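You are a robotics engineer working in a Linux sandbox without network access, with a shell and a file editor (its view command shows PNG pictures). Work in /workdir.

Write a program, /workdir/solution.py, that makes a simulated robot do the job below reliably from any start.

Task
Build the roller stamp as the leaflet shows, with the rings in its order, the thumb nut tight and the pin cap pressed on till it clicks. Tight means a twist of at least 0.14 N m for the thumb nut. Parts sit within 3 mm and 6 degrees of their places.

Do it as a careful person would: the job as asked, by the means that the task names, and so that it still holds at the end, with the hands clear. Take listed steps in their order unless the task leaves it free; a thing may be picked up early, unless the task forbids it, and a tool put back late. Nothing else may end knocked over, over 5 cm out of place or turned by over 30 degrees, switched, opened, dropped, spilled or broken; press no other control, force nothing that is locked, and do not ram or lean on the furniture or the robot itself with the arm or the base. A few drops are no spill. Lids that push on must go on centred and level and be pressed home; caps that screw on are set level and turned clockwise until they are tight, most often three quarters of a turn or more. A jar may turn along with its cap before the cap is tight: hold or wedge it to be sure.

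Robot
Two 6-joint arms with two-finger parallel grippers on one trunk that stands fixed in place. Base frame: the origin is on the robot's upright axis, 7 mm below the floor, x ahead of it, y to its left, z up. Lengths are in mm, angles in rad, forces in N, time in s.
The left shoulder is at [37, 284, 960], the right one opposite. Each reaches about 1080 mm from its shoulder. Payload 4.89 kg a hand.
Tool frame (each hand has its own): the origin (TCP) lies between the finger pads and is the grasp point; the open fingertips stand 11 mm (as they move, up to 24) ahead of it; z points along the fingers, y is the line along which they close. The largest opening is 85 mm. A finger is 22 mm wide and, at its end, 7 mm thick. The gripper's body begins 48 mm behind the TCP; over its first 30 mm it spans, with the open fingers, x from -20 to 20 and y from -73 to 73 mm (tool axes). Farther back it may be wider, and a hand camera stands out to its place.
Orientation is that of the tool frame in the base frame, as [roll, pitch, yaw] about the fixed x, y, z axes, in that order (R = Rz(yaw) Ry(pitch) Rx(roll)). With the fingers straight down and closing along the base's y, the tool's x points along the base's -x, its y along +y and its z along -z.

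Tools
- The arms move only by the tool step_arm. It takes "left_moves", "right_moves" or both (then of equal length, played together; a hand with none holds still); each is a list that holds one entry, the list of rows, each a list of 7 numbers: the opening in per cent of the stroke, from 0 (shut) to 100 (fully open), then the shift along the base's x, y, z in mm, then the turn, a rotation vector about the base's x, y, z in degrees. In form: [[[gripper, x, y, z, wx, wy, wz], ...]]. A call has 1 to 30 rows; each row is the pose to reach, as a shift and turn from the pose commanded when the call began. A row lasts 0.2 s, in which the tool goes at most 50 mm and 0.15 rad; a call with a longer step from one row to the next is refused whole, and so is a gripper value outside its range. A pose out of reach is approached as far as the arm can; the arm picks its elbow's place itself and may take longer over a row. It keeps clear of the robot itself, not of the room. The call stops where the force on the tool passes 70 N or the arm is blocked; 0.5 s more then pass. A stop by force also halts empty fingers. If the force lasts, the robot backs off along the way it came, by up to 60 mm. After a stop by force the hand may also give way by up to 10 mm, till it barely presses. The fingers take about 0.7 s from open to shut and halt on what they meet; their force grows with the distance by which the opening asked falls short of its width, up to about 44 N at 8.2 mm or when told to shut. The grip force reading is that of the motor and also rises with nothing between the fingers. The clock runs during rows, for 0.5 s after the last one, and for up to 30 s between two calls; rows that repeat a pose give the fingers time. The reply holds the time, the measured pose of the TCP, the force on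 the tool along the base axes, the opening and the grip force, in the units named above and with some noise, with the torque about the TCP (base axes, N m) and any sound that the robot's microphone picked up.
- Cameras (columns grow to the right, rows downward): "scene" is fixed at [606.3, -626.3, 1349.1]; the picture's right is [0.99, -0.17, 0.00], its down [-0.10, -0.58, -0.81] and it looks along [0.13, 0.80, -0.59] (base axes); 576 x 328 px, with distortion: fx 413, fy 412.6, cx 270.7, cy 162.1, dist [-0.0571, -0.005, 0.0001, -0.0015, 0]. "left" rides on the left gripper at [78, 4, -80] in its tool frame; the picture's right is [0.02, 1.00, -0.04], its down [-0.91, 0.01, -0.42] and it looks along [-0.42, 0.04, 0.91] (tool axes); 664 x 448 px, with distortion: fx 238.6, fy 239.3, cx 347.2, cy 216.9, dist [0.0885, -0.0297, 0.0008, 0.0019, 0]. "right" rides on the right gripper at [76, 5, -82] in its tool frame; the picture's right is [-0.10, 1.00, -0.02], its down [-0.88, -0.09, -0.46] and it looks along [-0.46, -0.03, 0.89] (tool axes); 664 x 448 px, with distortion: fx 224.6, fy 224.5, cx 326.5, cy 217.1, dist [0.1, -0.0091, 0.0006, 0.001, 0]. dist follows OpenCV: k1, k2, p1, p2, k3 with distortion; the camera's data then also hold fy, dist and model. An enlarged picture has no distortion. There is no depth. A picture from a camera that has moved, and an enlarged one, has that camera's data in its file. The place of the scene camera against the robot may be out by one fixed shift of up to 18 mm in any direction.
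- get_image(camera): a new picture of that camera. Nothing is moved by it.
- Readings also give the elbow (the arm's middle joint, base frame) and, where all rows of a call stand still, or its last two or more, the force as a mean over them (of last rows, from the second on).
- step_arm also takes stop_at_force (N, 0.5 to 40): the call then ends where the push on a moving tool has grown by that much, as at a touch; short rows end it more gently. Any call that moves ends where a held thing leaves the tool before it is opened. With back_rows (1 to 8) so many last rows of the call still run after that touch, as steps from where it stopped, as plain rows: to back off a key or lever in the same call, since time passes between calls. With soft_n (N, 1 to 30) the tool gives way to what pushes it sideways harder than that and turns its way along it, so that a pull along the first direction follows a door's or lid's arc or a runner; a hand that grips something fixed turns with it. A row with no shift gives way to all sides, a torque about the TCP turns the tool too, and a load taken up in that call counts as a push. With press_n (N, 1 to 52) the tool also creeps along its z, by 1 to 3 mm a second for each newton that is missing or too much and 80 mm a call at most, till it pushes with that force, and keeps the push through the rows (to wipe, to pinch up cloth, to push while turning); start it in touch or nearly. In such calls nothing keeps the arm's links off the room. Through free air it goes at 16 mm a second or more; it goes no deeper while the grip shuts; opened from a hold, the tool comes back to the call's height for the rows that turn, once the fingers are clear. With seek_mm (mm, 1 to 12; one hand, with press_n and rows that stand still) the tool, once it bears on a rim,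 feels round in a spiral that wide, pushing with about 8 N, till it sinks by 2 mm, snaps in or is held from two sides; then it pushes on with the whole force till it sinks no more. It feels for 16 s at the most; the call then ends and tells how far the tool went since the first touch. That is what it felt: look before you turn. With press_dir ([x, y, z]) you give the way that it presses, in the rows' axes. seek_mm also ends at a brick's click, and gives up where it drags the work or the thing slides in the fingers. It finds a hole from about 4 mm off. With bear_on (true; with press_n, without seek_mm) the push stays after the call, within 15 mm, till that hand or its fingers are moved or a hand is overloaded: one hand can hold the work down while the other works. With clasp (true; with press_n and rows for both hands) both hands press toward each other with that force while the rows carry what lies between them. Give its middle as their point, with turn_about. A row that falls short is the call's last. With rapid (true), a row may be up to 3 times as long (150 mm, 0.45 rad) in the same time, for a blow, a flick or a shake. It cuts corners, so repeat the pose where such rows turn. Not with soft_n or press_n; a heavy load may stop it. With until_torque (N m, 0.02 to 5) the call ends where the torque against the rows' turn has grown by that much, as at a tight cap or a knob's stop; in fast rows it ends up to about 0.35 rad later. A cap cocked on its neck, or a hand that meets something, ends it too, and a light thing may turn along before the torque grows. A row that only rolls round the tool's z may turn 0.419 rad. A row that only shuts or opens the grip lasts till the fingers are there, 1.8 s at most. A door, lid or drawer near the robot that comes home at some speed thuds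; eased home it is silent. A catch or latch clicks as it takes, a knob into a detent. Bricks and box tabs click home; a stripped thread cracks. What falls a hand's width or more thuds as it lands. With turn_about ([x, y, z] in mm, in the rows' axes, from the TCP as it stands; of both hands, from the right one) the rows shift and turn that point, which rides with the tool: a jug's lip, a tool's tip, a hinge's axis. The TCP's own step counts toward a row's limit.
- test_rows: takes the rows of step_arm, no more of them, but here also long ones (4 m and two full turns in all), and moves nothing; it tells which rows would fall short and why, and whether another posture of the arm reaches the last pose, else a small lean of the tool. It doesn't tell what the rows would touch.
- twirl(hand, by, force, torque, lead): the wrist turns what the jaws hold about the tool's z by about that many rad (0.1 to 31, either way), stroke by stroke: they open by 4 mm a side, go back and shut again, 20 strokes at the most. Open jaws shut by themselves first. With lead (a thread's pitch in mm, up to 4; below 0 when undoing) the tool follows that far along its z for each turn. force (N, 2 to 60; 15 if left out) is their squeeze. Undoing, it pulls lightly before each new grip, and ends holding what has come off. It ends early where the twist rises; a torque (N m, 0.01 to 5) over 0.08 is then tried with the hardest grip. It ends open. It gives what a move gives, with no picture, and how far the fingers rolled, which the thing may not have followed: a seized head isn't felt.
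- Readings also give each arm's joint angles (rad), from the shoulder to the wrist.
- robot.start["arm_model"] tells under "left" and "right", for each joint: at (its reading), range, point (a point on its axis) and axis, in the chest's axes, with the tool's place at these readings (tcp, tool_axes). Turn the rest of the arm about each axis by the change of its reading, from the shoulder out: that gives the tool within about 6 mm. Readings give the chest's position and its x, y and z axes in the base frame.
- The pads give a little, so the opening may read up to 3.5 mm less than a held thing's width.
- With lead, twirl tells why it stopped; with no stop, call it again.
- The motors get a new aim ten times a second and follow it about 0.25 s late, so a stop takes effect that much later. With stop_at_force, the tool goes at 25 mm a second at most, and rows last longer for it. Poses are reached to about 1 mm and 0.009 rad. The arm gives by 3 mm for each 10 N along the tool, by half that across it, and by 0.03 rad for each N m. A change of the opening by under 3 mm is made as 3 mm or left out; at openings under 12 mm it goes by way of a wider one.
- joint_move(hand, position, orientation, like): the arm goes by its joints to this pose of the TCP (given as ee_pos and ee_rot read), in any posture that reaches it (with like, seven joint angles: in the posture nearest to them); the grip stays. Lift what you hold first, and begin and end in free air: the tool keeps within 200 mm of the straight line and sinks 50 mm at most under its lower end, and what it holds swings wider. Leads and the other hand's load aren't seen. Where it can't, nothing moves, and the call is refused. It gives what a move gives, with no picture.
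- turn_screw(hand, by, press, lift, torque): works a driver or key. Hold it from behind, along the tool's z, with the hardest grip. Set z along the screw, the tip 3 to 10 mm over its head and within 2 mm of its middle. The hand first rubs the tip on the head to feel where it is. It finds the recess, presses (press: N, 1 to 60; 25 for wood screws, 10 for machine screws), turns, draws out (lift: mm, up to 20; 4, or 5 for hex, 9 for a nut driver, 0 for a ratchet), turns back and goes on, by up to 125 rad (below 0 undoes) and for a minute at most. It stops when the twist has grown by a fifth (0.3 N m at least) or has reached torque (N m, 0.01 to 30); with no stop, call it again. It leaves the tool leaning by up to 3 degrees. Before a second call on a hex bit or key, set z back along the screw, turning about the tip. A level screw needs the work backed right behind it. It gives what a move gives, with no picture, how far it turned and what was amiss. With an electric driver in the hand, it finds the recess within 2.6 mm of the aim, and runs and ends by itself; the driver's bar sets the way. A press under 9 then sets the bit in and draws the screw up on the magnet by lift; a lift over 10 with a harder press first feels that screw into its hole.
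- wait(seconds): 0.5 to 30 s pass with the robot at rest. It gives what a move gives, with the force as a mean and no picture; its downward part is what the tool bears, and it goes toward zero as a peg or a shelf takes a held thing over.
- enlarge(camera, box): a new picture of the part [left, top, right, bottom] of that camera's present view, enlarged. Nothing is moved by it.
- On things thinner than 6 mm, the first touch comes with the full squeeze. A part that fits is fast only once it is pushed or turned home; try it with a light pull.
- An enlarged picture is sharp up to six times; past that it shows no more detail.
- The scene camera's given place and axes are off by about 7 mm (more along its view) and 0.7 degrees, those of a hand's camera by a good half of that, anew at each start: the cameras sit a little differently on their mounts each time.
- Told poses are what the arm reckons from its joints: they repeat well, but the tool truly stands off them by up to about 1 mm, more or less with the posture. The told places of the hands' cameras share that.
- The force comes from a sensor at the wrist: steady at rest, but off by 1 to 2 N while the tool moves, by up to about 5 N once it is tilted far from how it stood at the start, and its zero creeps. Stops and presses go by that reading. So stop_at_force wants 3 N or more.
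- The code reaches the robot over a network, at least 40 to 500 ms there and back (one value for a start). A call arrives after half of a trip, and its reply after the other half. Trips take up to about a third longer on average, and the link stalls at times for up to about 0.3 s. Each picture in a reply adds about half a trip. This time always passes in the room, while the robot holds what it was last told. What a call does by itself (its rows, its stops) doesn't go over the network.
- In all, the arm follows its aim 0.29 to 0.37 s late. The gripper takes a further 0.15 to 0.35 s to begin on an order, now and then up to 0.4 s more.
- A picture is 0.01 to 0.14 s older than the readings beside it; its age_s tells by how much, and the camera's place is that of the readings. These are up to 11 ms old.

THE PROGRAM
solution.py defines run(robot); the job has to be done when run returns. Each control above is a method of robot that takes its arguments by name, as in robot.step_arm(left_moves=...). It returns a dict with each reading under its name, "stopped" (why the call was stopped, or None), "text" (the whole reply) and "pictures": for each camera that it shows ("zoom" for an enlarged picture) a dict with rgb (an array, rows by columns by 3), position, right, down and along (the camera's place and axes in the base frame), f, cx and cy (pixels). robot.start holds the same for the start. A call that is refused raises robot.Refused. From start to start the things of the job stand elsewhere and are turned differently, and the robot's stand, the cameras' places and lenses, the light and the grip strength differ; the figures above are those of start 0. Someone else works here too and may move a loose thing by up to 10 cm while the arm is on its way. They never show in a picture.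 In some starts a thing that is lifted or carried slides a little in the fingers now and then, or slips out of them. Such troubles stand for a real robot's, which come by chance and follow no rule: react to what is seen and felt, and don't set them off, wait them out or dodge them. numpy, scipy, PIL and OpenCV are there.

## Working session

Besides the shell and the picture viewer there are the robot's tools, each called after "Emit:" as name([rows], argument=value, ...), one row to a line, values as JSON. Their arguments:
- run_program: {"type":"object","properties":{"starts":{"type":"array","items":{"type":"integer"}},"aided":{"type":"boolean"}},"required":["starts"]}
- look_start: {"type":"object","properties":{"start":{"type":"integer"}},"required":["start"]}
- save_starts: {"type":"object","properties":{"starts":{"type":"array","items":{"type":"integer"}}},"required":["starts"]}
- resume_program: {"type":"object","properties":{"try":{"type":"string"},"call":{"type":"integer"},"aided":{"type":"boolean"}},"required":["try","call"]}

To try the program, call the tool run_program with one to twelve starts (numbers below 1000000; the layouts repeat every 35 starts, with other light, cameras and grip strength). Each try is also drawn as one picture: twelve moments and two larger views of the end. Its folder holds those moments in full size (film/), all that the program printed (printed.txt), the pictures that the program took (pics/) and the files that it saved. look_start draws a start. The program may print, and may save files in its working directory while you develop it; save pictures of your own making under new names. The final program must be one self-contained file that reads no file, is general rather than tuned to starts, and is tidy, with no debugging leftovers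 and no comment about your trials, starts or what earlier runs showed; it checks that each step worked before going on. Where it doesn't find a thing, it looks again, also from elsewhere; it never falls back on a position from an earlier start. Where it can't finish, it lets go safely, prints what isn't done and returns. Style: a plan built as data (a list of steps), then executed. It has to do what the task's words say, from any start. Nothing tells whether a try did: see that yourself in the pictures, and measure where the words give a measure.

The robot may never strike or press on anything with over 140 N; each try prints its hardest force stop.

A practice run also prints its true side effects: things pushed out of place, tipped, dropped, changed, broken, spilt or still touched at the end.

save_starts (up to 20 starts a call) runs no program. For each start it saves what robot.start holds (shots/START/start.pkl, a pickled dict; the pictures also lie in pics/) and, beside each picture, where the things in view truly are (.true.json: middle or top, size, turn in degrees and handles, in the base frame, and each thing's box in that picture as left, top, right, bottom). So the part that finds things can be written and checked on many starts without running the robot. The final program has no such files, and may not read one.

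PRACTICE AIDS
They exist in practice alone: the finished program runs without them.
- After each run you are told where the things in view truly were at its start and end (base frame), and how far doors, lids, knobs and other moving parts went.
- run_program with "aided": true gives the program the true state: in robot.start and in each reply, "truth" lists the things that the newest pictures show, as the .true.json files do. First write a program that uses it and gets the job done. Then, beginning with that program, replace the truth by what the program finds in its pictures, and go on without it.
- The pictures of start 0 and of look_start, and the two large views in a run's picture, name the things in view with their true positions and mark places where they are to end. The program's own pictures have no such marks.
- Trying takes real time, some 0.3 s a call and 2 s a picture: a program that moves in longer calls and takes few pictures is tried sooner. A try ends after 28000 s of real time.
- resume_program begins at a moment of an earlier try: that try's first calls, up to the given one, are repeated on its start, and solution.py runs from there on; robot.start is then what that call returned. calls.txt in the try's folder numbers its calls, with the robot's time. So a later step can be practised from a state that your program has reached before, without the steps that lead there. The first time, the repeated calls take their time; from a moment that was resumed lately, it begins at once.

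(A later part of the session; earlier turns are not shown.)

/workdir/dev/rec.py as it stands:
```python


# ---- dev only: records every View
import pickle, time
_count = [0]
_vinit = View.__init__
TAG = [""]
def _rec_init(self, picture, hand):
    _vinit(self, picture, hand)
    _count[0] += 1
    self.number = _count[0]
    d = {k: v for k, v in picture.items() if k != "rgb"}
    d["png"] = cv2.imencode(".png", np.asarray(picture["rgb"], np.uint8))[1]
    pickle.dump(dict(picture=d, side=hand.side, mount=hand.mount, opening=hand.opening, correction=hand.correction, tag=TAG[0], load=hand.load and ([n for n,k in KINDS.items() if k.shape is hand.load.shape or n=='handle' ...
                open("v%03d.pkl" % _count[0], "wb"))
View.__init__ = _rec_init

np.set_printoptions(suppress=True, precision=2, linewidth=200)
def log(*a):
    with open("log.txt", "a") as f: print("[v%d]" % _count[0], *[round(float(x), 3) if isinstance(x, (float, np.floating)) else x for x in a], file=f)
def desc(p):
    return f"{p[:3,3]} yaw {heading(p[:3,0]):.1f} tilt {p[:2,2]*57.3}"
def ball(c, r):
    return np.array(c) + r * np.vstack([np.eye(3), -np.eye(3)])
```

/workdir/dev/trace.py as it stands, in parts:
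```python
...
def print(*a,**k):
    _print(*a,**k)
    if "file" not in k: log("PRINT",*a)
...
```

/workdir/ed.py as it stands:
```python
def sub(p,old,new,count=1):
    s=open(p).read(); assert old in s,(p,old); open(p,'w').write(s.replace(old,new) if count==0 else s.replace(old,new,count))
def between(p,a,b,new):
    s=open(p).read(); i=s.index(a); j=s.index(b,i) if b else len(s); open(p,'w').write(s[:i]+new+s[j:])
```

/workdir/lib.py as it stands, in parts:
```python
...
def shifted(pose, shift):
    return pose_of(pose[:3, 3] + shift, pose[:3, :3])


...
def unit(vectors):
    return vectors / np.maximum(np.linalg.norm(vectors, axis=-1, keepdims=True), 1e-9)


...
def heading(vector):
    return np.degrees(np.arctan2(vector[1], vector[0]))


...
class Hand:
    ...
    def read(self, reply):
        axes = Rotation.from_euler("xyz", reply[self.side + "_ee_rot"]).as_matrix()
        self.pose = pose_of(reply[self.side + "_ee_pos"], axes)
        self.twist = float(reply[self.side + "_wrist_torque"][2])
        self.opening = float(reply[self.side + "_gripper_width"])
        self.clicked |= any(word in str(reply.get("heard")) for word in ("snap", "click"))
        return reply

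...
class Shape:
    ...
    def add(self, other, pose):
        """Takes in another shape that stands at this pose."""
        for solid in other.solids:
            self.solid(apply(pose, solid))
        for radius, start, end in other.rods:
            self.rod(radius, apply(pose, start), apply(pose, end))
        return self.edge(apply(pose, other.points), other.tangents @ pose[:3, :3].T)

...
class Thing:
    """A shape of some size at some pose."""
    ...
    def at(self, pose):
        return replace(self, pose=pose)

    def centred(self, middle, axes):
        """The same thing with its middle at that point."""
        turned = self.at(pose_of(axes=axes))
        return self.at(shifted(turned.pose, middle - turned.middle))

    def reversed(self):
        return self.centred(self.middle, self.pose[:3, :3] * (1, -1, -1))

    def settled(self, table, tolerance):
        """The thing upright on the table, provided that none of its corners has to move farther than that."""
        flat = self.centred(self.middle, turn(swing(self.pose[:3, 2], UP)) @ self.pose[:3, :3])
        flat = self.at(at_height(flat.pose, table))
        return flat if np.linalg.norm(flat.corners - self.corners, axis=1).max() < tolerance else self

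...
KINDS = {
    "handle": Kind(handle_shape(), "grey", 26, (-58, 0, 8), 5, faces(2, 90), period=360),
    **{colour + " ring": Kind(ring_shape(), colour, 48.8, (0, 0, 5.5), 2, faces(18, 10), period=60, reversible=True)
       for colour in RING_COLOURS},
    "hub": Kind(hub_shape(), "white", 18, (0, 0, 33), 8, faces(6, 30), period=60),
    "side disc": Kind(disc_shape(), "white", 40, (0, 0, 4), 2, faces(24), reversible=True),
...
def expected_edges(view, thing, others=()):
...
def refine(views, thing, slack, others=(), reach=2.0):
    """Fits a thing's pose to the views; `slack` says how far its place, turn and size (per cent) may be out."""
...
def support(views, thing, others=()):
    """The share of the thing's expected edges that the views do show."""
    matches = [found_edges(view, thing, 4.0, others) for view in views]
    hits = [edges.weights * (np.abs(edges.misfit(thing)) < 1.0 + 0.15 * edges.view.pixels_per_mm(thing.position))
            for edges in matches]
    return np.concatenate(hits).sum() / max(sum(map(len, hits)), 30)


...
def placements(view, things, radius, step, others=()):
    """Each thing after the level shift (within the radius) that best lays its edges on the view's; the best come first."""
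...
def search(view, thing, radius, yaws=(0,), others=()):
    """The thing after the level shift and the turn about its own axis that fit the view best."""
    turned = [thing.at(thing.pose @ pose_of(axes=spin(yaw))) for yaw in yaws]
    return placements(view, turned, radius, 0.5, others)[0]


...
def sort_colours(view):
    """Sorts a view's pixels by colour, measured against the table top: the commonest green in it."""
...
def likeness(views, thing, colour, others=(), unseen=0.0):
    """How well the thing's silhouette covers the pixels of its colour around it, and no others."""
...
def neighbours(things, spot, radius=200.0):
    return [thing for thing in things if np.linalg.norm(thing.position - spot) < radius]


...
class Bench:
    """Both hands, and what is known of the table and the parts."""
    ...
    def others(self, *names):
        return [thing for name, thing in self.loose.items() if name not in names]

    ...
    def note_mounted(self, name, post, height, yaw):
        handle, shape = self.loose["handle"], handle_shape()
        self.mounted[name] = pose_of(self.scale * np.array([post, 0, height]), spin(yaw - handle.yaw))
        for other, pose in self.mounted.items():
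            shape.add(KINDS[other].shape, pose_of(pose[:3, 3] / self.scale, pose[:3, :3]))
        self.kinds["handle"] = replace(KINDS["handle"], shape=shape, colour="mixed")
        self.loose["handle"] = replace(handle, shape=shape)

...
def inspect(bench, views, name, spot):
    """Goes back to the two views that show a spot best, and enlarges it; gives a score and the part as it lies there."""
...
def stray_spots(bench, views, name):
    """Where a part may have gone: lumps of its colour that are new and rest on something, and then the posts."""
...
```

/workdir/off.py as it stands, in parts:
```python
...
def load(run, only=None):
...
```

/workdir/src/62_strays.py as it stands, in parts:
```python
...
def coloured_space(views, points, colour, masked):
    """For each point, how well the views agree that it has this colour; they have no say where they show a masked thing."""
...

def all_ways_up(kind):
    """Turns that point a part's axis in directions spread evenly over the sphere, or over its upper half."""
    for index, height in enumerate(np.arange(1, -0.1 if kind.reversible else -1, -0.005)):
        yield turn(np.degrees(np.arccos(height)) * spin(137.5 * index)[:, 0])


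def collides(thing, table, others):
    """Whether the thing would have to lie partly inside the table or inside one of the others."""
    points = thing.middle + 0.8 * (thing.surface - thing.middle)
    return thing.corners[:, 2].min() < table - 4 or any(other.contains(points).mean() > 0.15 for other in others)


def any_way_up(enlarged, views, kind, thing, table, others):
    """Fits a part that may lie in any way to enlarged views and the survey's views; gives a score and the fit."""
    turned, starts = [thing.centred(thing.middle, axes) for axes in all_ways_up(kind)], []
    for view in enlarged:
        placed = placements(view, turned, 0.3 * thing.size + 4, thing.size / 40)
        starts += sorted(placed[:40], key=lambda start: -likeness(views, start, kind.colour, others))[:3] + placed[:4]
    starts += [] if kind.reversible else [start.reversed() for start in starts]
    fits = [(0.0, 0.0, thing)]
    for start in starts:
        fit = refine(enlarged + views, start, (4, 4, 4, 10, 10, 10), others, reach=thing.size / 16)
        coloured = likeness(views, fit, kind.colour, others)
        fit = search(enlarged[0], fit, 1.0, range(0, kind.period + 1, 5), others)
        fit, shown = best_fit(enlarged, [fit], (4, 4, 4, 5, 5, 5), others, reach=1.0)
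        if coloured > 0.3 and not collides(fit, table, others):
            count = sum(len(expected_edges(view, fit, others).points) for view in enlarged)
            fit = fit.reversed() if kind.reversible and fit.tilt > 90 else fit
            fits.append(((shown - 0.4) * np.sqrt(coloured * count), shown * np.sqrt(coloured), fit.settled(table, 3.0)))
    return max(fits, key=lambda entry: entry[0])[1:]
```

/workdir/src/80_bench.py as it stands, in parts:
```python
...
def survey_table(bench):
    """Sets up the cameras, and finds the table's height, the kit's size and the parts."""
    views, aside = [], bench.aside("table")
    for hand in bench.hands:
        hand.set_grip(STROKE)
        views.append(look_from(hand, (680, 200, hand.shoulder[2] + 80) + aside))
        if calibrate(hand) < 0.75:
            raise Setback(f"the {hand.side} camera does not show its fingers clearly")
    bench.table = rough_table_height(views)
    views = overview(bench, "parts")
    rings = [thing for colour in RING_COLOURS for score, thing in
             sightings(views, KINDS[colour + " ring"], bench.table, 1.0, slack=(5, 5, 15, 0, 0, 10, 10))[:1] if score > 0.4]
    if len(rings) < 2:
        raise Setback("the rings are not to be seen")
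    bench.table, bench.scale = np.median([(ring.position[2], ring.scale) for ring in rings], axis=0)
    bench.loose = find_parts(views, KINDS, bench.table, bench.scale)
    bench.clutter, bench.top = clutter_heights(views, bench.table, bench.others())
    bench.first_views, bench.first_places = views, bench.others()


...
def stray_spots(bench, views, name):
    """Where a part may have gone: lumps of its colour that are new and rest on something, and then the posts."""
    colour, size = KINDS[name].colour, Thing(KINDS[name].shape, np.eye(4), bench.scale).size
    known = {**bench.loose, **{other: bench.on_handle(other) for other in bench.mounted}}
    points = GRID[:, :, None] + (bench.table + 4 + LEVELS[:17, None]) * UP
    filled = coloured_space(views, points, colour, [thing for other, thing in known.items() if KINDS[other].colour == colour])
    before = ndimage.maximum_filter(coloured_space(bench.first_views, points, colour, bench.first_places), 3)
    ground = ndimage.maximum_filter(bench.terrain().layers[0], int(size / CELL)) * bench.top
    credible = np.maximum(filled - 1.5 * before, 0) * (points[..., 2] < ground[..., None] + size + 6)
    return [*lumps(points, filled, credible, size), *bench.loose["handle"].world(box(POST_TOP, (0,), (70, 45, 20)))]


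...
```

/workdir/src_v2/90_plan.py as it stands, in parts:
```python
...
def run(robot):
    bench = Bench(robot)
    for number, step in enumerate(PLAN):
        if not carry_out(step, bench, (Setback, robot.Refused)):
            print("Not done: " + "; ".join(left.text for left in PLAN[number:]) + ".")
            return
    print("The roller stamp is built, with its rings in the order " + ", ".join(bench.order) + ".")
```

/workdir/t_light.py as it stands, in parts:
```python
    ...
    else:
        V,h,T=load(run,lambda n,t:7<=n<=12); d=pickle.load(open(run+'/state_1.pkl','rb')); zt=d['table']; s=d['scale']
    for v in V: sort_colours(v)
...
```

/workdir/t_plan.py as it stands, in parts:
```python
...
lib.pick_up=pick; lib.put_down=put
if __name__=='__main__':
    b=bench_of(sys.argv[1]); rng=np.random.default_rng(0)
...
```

View /workdir/m2.png

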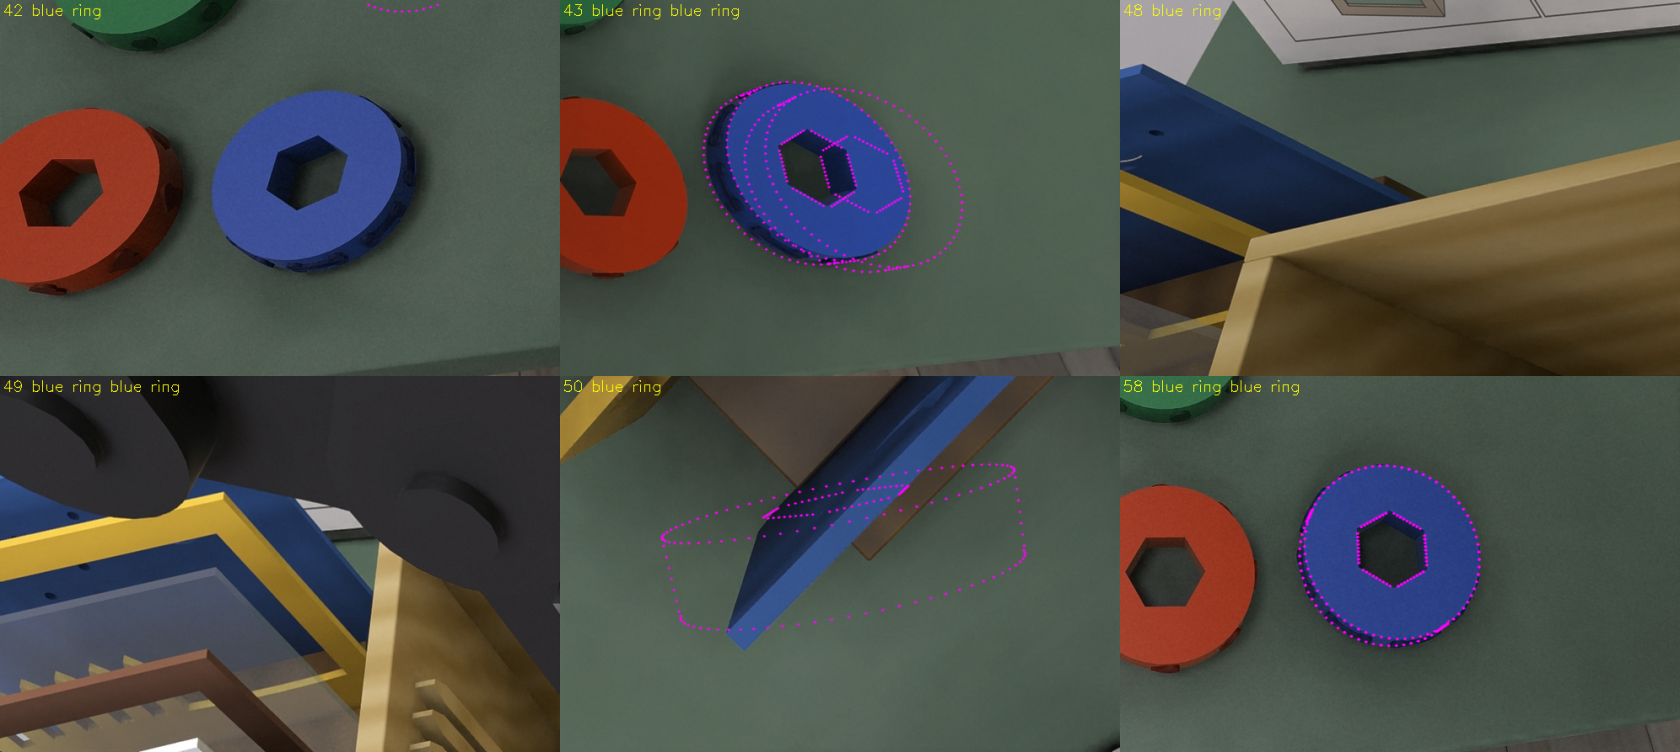

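```bash
cd /workdir && cat > t_stray.py <<'EOF'
from off import *
import sys,time
def bench_of(d,run=None):
    b=Bench.__new__(Bench); b.kinds=dict(KINDS); b.mounted={}; b.failures=[]; b.scale=s=d['scale']; b.table=d['table']; b.loose={n:Thing(KINDS[n].shape,p,s) for n,p in d['loose'].items()}
    for n,p in d["mounted"].items(): b.note_mounted(n,p[0,3]/b.scale,p[2,3]/b.scale,heading(p[:3,0])+b.loose["handle"].yaw)
    if run:
        f=pickle.load(open(run+'/state_1.pkl','rb')); b.clutter,b.top=f['clutter'],f['top']; b.first_places={n:Thing(KINDS[n].shape,p,s) for n,p in f['loose'].items()}
        if 'first_places.values' not in open('lib.py').read(): b.first_places=list(b.first_places.values())
        b.first_views=[sort_colours(v) for v in load(run,lambda n,t:7<=n<=12)[0]]
    return b
def cases(runs):
    for run in runs:
        for f in sorted(glob.glob(run+'/stray_*.pkl')): yield run,pickle.load(open(f,'rb'))
def replay(run,d):
    b=bench_of(d,run); name=d['name']
    V=load(run,lambda n,t:n in d['views']+[d['close']-1,d['close']])[0]; views=[sort_colours(v) for v in V[:-2]]; close=V[-2:]; it=iter(close)
    lib.park=lambda h:None; b.partner=lambda h:None
    for v in views: v.hand.move=lambda *a,**k:None; v.hand.look_at=lambda p:next(it)
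    return b,views,close,inspect(b,views,name,d['spot'])
if __name__=='__main__':
  mode=sys.argv[1]; seen=set()
  for run,d in cases(sys.argv[2:]):
    name=d['name']; c=np.array(d['truth']['centre']); kind=KINDS[name]
    if mode=='spots':
        if (run,d['views'][0]) in seen: continue
        seen.add((run,d['views'][0])); b=bench_of(d,run)
        views=[sort_colours(v) for v in load(run,lambda n,t:n in d['views'])[0]]; S=stray_spots(b,views,name)
        print(run[5:],d['close'],name,[int(np.linalg.norm(s-c)) for s in S[:-6]],getattr(lib,'DBG',''),flush=True)
    else:
        t0=time.time(); b,views,close,(sc,t)=replay(run,d); o=neighbours(b.others(),t.middle)
        if sc or np.linalg.norm(d['spot']-c)<20: print(run[5:],d['close'],name,'score %.2f'%sc,'close',[(len(expected_edges(v,t,o).points),round(float(support([v],t,o)),2)) for v in close],'wide %.2f like %.2f'%(support(views,t,o),likeness(views,t,kind.colour,o)),'err',(t.middle-c).round(),'tilt %.0f'%t.tilt,d['truth'].get('tilt',0),'%.0fs'%(time.time()-t0),flush=True)
EOF
ls -d runs/02[5-7]*; (python t_stray.py fit runs/026* > a.txt &  python t_stray.py fit runs/027* > b.txt; wait); cat a.txt b.txt
```

```text
runs/025_start13
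runs/025_start8
runs/026_start17
runs/026_start21
runs/027_start1
runs/027_start13
runs/027_start24
runs/027_start8
026_start17 32 hub score 0.79 close [(279, 0.89), (279, 0.76)] wide 0.87 like 0.88 err [-0. -0.  1.] tilt 0 0 17s
026_start17 61 red ring score 0.89 close [(174, 0.41), (174, 0.9)] wide 0.83 like 0.88 err [-1.  1.  1.] tilt 0 0 7s
026_start17 97 side disc score 0.94 close [(106, 0.47), (106, 0.49)] wide 0.77 like 0.89 err [-1.  0.  0.] tilt 0 180 6s
026_start17 121 thumb nut score 0.66 close [(173, 0.7), (170, 0.71)] wide 0.77 like 0.88 err [-0.  0.  1.] tilt 158 159 14s
026_start17 136 thumb nut score 0.57 close [(175, 0.5), (134, 0.9)] wide 0.70 like 0.73 err [0. 0. 0.] tilt 91 90 14s
026_start17 160 ink roller score 0.75 close [(195, 0.88), (185, 0.77)] wide 0.75 like 0.88 err [0. 1. 1.] tilt 90 90 9s
026_start17 181 pin cap score 0.60 close [(128, 0.83), (126, 0.58)] wide 0.66 like 0.58 err [ 0.  1. -4.] tilt 180 180 14s
026_start17 200 pin cap score 0.58 close [(126, 0.78), (126, 0.6)] wide 0.71 like 0.71 err [0. 1. 1.] tilt 178 180 14s
026_start17 221 pin cap score 0.64 close [(128, 0.83), (128, 0.72)] wide 0.72 like 0.59 err [-0.  0.  1.] tilt 180 180 15s
026_start21 34 hub score 0.86 close [(229, 0.85), (214, 0.94)] wide 0.89 like 0.92 err [-0.  1.  1.] tilt 105 105 18s
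026_start21 67 red ring score 0.85 close [(161, 0.84), (169, 0.92)] wide 0.91 like 0.92 err [ 0. -0.  1.] tilt 26 27 7s
026_start21 107 side disc score 0.89 close [(106, 0.86), (106, 0.99)] wide 0.80 like 0.87 err [ 0. -0.  1.] tilt 0 180 6s
026_start21 129 thumb nut score 0.74 close [(184, 0.83), (183, 0.78)] wide 0.72 like 0.84 err [-0.  1.  1.] tilt 178 180 14s
026_start21 157 ink roller score 0.79 close [(185, 0.93), (192, 0.77)] wide 0.80 like 0.87 err [-0.  1.  0.] tilt 89 90 8s
026_start21 177 pin cap score 0.56 close [(128, 0.75), (128, 0.73)] wide 0.80 like 0.56 err [ 0.  0. -0.] tilt 178 180 13s
026_start21 183 pin cap score 0.40 close [(59, 0.31), (98, 0.55)] wide 0.50 like 0.79 err [-15. 207.   9.] tilt 81 180 13s
026_start21 185 pin cap score 0.28 close [(3, 0.03), (51, 0.46)] wide 0.50 like 0.42 err [-19. 163.  63.] tilt 43 180 12s
026_start21 191 pin cap score 0.26 close [(90, 0.46), (96, 0.47)] wide 0.44 like 0.32 err [ -6. 144.  63.] tilt 26 180 13s
027_start1 43 blue ring score 0.34 close [(177, 0.73), (175, 0.1)] wide 0.36 like 0.64 err [-5. -6. 10.] tilt 3 0 7s
027_start1 47 blue ring score 0.43 close [(178, 0.61), (0, 0.0)] wide 0.41 like 0.51 err [ 112. -438.   81.] tilt 33 0 5s
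027_start1 49 blue ring score 0.61 close [(167, 0.78), (0, 0.0)] wide 0.82 like 0.60 err [211. 732.  47.] tilt 90 0 4s
027_start1 58 blue ring score 0.87 close [(174, 0.95), (174, 0.89)] wide 0.94 like 0.89 err [-1. -0.  0.] tilt 0 0 7s
027_start1 98 side disc score 0.70 close [(105, 1.0), (107, 0.62)] wide 0.80 like 0.91 err [-1.  1.  1.] tilt 0 0 6s
027_start1 137 pin cap score 0.66 close [(95, 0.82), (95, 0.8)] wide 0.85 like 0.63 err [-1.  0.  1.] tilt 0 0 13s
027_start13 31 hub score 0.79 close [(277, 0.44), (261, 0.81)] wide 0.75 like 0.91 err [-0.  0. -0.] tilt 0 0 18s
027_start24 57 blue ring score 0.62 close [(176, 0.44), (175, 0.94)] wide 0.84 like 0.86 err [-2.  0.  0.] tilt 0 0 9s
027_start24 76 side disc score 0.92 close [(106, 0.98), (107, 0.96)] wide 0.83 like 0.88 err [-0. -0.  1.] tilt 0 0 6s
027_start24 119 pin cap score 0.69 close [(128, 0.8), (88, 0.79)] wide 0.78 like 0.73 err [-1. -0.  0.] tilt 91 90 12s
027_start8 87 ink roller score 0.77 close [(186, 0.97), (184, 0.68)] wide 0.84 like 0.63 err [ 0. -1.  0.] tilt 0 0 6s
```

```bash
cd /workdir && cat > t_x.py <<'EOF'
from t_stray import *
def lumps(points, filled, credible, size, count=4):
    blur = size / 4 / (points[1, 1, 1] - points[0, 0, 0])
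    near, wide, believed = (ndimage.gaussian_filter(volume, sigma, mode="constant")
                            for volume, sigma in ((filled, blur), (filled, 2 * blur), (credible, blur)))
    weights = (near - wide) * (0.02 + (believed / (near + 1e-6)) ** 2)
    peaks = map(tuple, np.argwhere((weights == ndimage.maximum_filter(weights, 7)) & (weights > 0)))
    return [(points[peak],(believed/(near+1e-6))[peak],(near-wide)[peak]) for peak in sorted(peaks, key=lambda peak: -weights[peak])[:count]]
lib.lumps=lumps
seen=set()
for run,d in cases(sys.argv[1:]):
    name=d['name']; c=np.array(d['truth']['centre']); kind=KINDS[name]
    if (run,d['views'][0]) in seen: continue
    seen.add((run,d['views'][0])); b=bench_of(d,run)
    views=[sort_colours(v) for v in load(run,lambda n,t:n in d['views'])[0]]; S=stray_spots(b,views,name)
    print(run[5:],d['close'],name,' | '.join('%d %.2f %.2f'%(np.linalg.norm(s-c),a,w) for s,a,w in S[:-6]),flush=True)
EOF
(python t_x.py runs/026* > a.txt &  python t_x.py runs/025* runs/027* > b.txt; wait); cat a.txt b.txt
```

```text
026_start17 32 hub 4 0.98 0.14 | 301 1.00 0.09 | 273 1.00 0.03 | 230 0.98 0.01
026_start17 61 red ring 13 1.00 0.32 | 110 0.97 0.03 | 488 0.00 0.26 | 340 0.01 0.07
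026_start17 97 side disc 12 1.00 0.35 | 158 1.00 0.11 | 122 1.00 0.05 | 177 1.00 0.05
026_start17 121 thumb nut 2 1.00 0.47 | 99 0.79 0.04 | 90 1.00 0.02 | 519 0.00 0.38
026_start17 136 thumb nut 3 1.00 0.41 | 404 0.59 0.33 | 446 0.59 0.32 | 421 0.59 0.28
026_start17 160 ink roller 10 0.99 0.36 | 83 1.00 0.09 | 158 1.00 0.06 | 225 1.00 0.02
026_start17 181 pin cap 2 1.00 0.44 | 83 1.00 0.37 | 68 1.00 0.33 | 150 1.00 0.19
026_start17 200 pin cap 3 1.00 0.43 | 44 1.00 0.21 | 108 1.00 0.20 | 74 1.00 0.16
026_start17 221 pin cap 3 1.00 0.44 | 101 1.00 0.28 | 69 1.00 0.27 | 125 1.00 0.16
026_start21 34 hub 17 1.00 0.29 | 118 1.00 0.13 | 97 0.98 0.01 | 392 0.00 0.42
026_start21 67 red ring 9 1.00 0.33 | 458 0.00 0.11 | 351 0.00 0.08 | 495 0.00 0.06
026_start21 107 side disc 7 1.00 0.36 | 136 1.00 0.15 | 122 0.89 0.05 | 171 0.98 0.02
026_start21 129 thumb nut 4 1.00 0.47 | 81 1.00 0.03 | 86 0.84 0.03 | 65 1.00 0.02
026_start21 157 ink roller 5 1.00 0.32 | 116 1.00 0.04 | 72 0.99 0.04 | 53 1.00 0.04
026_start21 177 pin cap 3 1.00 0.34 | 132 1.00 0.27 | 148 1.00 0.14 | 211 1.00 0.12
025_start13 41 hub 13 1.00 0.26 | 364 1.00 0.13 | 147 1.00 0.05 | 365 1.00 0.02
025_start13 52 hub 8 1.00 0.26 | 370 1.00 0.14 | 144 1.00 0.05 | 281 0.90 0.02
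025_start13 82 blue ring 4 1.00 0.38 | 101 0.47 0.01 | 460 0.00 0.16 | 754 0.00 0.05
025_start13 107 green ring 15 0.96 0.44 | 112 0.62 0.06 | 443 0.00 0.06 | 310 0.00 0.04
025_start13 123 side disc 7 0.99 0.25 | 69 1.00 0.15 | 309 1.00 0.08 | 97 0.88 0.02
025_start13 132 side disc 7 0.99 0.26 | 69 1.00 0.17 | 309 1.00 0.08 | 617 0.91 0.03
025_start13 152 thumb nut 3 1.00 0.40 | 437 0.00 0.39 | 374 0.00 0.37 | 500 0.00 0.36
025_start13 170 thumb nut 6 1.00 0.44 | 680 0.47 0.29 | 681 0.50 0.18 | 679 0.48 0.20
025_start13 180 thumb nut 1 1.00 0.41 | 61 1.00 0.07 | 648 0.41 0.22 | 426 0.88 0.05
025_start13 191 thumb nut 1 1.00 0.52 | 64 0.98 0.04 | 604 0.40 0.20 | 81 0.99 0.04
025_start13 201 thumb nut 6 1.00 0.41 | 681 0.43 0.25 | 676 0.48 0.18 | 680 0.46 0.17
025_start13 214 thumb nut 3 1.00 0.34 | 584 0.46 0.25 | 667 0.42 0.18 | 400 0.81 0.04
025_start13 241 ink roller 8 1.00 0.26 | 72 1.00 0.09 | 95 1.00 0.07 | 158 1.00 0.01
025_start13 261 pin cap 3 1.00 0.41 | 228 1.00 0.27 | 315 1.00 0.22 | 249 1.00 0.09
025_start13 270 pin cap 3 1.00 0.39 | 228 1.00 0.29 | 315 1.00 0.24 | 289 1.00 0.11
025_start13 279 pin cap 4 1.00 0.40 | 229 1.00 0.27 | 319 1.00 0.21 | 253 1.00 0.13
025_start13 288 pin cap 3 1.00 0.36 | 316 1.00 0.19 | 226 1.00 0.16 | 384 1.00 0.09
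025_start13 297 pin cap 3 1.00 0.39 | 233 1.00 0.27 | 317 1.00 0.23 | 286 1.00 0.13
025_start13 310 pin cap 2 1.00 0.38 | 244 1.00 0.27 | 260 1.00 0.16 | 334 1.00 0.15
025_start13 323 pin cap 2 1.00 0.38 | 330 1.00 0.24 | 238 1.00 0.11 | 371 1.00 0.10
025_start8 26 hub 3 1.00 0.22 | 276 1.00 0.06 | 406 0.00 0.41 | 225 0.90 0.01
025_start8 51 blue ring 6 1.00 0.36 | 718 0.00 0.10 | 619 0.00 0.08 | 137 0.00 0.03
025_start8 62 blue ring 11 1.00 0.34 | 638 0.00 0.09 | 537 0.00 0.07 | 481 0.27 0.01
025_start8 80 red ring 12 1.00 0.35 | 691 0.00 0.15 | 768 0.00 0.04 | 302 1.00 0.00
025_start8 98 yellow ring 11 1.00 0.36 | 349 0.00 0.37 | 220 0.00 0.36 | 334 0.00 0.35
025_start8 121 side disc 8 0.97 0.17 | 104 1.00 0.07 | 249 0.99 0.03 | 182 0.92 0.01
025_start8 130 side disc 12 1.00 0.36 | 118 1.00 0.06 | 696 0.80 0.07 | 761 0.94 0.04
025_start8 148 thumb nut 3 1.00 0.36 | 575 0.40 0.05 | 451 0.00 0.37 | 448 0.00 0.36
025_start8 168 thumb nut 5 1.00 0.32 | 416 0.57 0.25 | 512 0.54 0.21 | 461 0.55 0.19
025_start8 195 ink roller 5 1.00 0.30 | 55 1.00 0.09 | 129 1.00 0.05 | 77 0.99 0.04
025_start8 216 pin cap 3 1.00 0.30 | 175 1.00 0.21 | 205 1.00 0.19 | 181 1.00 0.18
027_start1 43 blue ring 11 1.00 0.36 | 99 0.00 0.09 | 461 0.00 0.08 | 752 0.00 0.08
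027_start1 58 blue ring 11 1.00 0.36 | 753 0.66 0.05 | 460 0.00 0.07 | 478 0.00 0.04
027_start1 98 side disc 7 1.00 0.37 | 90 1.00 0.21 | 181 1.00 0.06 | 144 1.00 0.03
027_start1 137 pin cap 5 1.00 0.23 | 135 1.00 0.14 | 151 1.00 0.11 | 122 1.00 0.10
027_start13 31 hub 3 1.00 0.25 | 130 1.00 0.13 | 233 1.00 0.05 | 64 0.74 0.02
027_start24 57 blue ring 12 1.00 0.34 | 136 0.96 0.02 | 583 0.00 0.32 | 519 0.00 0.30
027_start24 76 side disc 12 1.00 0.41 | 80 1.00 0.09 | 156 1.00 0.01 | 292 0.00 0.39
027_start24 119 pin cap 4 1.00 0.51 | 173 1.00 0.21 | 245 1.00 0.17 | 181 1.00 0.16
027_start8 87 ink roller 3 1.00 0.26 | 222 1.00 0.10 | 214 1.00 0.05 | 220 1.00 0.02
```

```bash
cd /workdir && python - <<'EOF'
from ed import *
between('src/62_strays.py','def lumps(','def all_ways_up','''def lumps(points, filled, credible, size, count=4):
    """The points at which a credible lump of this size is filled, the clearest first."""
    blur = size / 4 / (points[1, 1, 1] - points[0, 0, 0])
    near, wide, believed = (ndimage.gaussian_filter(volume, sigma, mode="constant")
                            for volume, sigma in ((filled, blur), (filled, 2 * blur), (credible, blur)))
    weights = (near - wide) * np.maximum(believed / (near + 1e-6) - 0.4, 0)
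    peaks = map(tuple, np.argwhere((weights == ndimage.maximum_filter(weights, 7)) & (weights > 0)))
    return [points[peak] for peak in sorted(peaks, key=lambda peak: -weights[peak])[:count]]


''')
between('src/62_strays.py','def any_way_up(',None,'''def any_way_up(enlarged, views, kind, thing, table, others):
    """Fits a part that may lie in any way to enlarged views and the survey's views; gives a score and the fit."""
    like = functools.partial(likeness, views, colour=kind.colour, others=others)
    turned, starts = [thing.centred(thing.middle, axes) for axes in all_ways_up(kind)], []
    for view in enlarged:
        placed = placements(view, turned, 0.3 * thing.size + 4, thing.size / 40)
        along_sight = np.outer(np.linspace(-0.2, 0.3, 9) * thing.size, unit(thing.middle - view.eye))
        for start in sorted(placed[:40], key=like)[-3:] + placed[:4]:
            starts.append(max((start.at(shifted(start.pose, shift)) for shift in along_sight), key=like))
    starts += [] if kind.reversible else [start.reversed() for start in starts]
    fits = [(0.0, 0.0, thing)]
    for start in starts:
        fit = refine(enlarged + views, start, (4, 4, 4, 10, 10, 10), others, reach=thing.size / 16)
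        coloured = like(fit)
        fit = search(enlarged[0], fit, 1.0, range(0, kind.period + 1, 5), others)
        fit = refine(enlarged, fit, (4, 4, 4, 5, 5, 5), others, reach=1.0)
        if coloured > 0.3 and not collides(fit, table, others):
            shown = np.mean([support([view], fit, others) for view in enlarged])
            count = sum(len(expected_edges(view, fit, others).points) for view in enlarged)
            fit = fit.reversed() if kind.reversible and fit.tilt > 90 else fit
            fits.append(((shown - 0.4) * np.sqrt(coloured * count), shown * np.sqrt(coloured), fit.settled(table, 3.0)))
    return max(fits, key=lambda entry: entry[0])[1:]
''')
sub('src/80_bench.py','''    before = ndimage.maximum_filter(coloured_space(bench.first_views, points, colour, bench.first_places), 3)
''','''    before = ndimage.maximum_filter(coloured_space(bench.first_views, points, colour, bench.first_places.values()), 3)
''')
sub('src/80_bench.py','''    credible = np.maximum(filled - 1.5 * before, 0) * (points[..., 2] < ground[..., None] + size + 6)
''','''    new = np.maximum(filled - 1.5 * before, 0) if name in bench.first_places else filled
    credible = new * (points[..., 2] < ground[..., None] + size + 6)
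''')
sub('src/80_bench.py','bench.first_views, bench.first_places = views, bench.others()','bench.first_views, bench.first_places = views, dict(bench.loose)')
EOF
cat ed.py; ./build.sh dev/rec.py dev/trace.py; (python t_stray.py fit runs/026* > a.txt &  python t_stray.py fit runs/027* > b.txt; wait); cat a.txt b.txt
```

```text
def sub(p,old,new,count=1):
    s=open(p).read(); assert old in s,(p,old); open(p,'w').write(s.replace(old,new) if count==0 else s.replace(old,new,count))
def between(p,a,b,new):
    s=open(p).read(); i=s.index(a); j=s.index(b,i) if b else len(s); open(p,'w').write(s[:i]+new+s[j:])
026_start17 32 hub score 0.78 close [(279, 0.88), (281, 0.75)] wide 0.87 like 0.88 err [-0. -0.  1.] tilt 0 0 18s
026_start17 61 red ring score 0.88 close [(174, 0.51), (174, 0.95)] wide 0.85 like 0.88 err [-1.  1.  1.] tilt 0 0 8s
026_start17 97 side disc score 0.94 close [(105, 0.47), (105, 0.5)] wide 0.77 like 0.89 err [-1.  0.  0.] tilt 0 180 7s
026_start17 121 thumb nut score 0.65 close [(173, 0.7), (170, 0.69)] wide 0.78 like 0.88 err [-0.  0.  1.] tilt 158 159 14s
026_start17 136 thumb nut score 0.60 close [(176, 0.54), (135, 0.85)] wide 0.70 like 0.75 err [0. 0. 1.] tilt 92 90 14s
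026_start17 160 ink roller score 0.80 close [(195, 0.77), (185, 0.86)] wide 0.76 like 0.88 err [0. 1. 1.] tilt 90 90 10s
026_start17 181 pin cap score 0.59 close [(126, 0.82), (126, 0.57)] wide 0.69 like 0.58 err [ 0.  1. -4.] tilt 180 180 14s
026_start17 200 pin cap score 0.62 close [(128, 0.8), (128, 0.65)] wide 0.71 like 0.71 err [0. 1. 1.] tilt 178 180 14s
026_start17 221 pin cap score 0.65 close [(126, 0.81), (126, 0.72)] wide 0.72 like 0.60 err [-0.  0.  1.] tilt 180 180 14s
026_start21 34 hub score 0.85 close [(228, 0.85), (213, 0.93)] wide 0.89 like 0.92 err [-0.  1.  0.] tilt 105 105 18s
026_start21 67 red ring score 0.85 close [(161, 0.86), (169, 0.91)] wide 0.91 like 0.92 err [ 0. -0.  1.] tilt 26 27 8s
026_start21 107 side disc score 0.89 close [(106, 0.88), (107, 0.99)] wide 0.80 like 0.87 err [ 0. -0.  1.] tilt 0 180 7s
026_start21 129 thumb nut score 0.75 close [(184, 0.85), (183, 0.78)] wide 0.72 like 0.84 err [-0.  1.  1.] tilt 178 180 16s
026_start21 157 ink roller score 0.79 close [(185, 0.93), (191, 0.77)] wide 0.80 like 0.87 err [-0.  1.  0.] tilt 89 90 9s
026_start21 177 pin cap score 0.55 close [(128, 0.75), (128, 0.7)] wide 0.81 like 0.57 err [ 0.  0. -0.] tilt 178 180 14s
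026_start21 191 pin cap score 0.29 close [(128, 0.32), (105, 0.66)] wide 0.39 like 0.34 err [ -6. 143.  59.] tilt 149 180 15s
027_start1 43 blue ring score 0.90 close [(176, 0.95), (176, 0.96)] wide 0.92 like 0.89 err [-1. -0.  0.] tilt 0 0 7s
027_start1 58 blue ring score 0.87 close [(174, 0.96), (174, 0.89)] wide 0.94 like 0.89 err [-1. -0.  0.] tilt 0 0 7s
027_start1 98 side disc score 0.70 close [(106, 1.0), (107, 0.58)] wide 0.80 like 0.91 err [-1.  1.  1.] tilt 0 0 7s
027_start1 137 pin cap score 0.65 close [(97, 0.76), (95, 0.8)] wide 0.85 like 0.62 err [-1.  0.  1.] tilt 0 0 14s
027_start13 31 hub score 0.79 close [(277, 0.45), (261, 0.81)] wide 0.75 like 0.91 err [-0.  0. -0.] tilt 0 0 19s
027_start24 57 blue ring score 0.58 close [(176, 0.91), (176, 0.36)] wide 0.88 like 0.85 err [-1. -0.  0.] tilt 0 0 8s
027_start24 76 side disc score 0.92 close [(105, 0.99), (107, 0.95)] wide 0.84 like 0.89 err [-0. -0.  1.] tilt 0 0 6s
027_start24 119 pin cap score 0.68 close [(126, 0.77), (88, 0.79)] wide 0.78 like 0.75 err [-1. -0.  0.] tilt 91 90 12s
027_start8 87 ink roller score 0.77 close [(185, 0.97), (185, 0.68)] wide 0.84 like 0.63 err [ 0. -1.  0.] tilt 0 0 6s
```

```bash
cd /workdir && python - <<'EOF'
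from ed import *
sub('src/90_plan.py','(Setback, robot.Refused))','(Setback, robot.Refused, ValueError, cv2.error))')
EOF
./build.sh dev/rec.py dev/trace.py; python - <<'EOF'
import json,glob
n=0
for f in glob.glob('/workdir/shots/*/pics/*.true.json'):
    d=json.load(open(f)); L=d if isinstance(d,list) else d.get('things',d)
    for t in L:
        if any(k in t['name'] for k in ('ring','roller','disc','nut','cap')) and t.get('tilt'): print(f,t['name'],t['tilt'])
    n+=1
print(n)
EOF
```

```text
165
```

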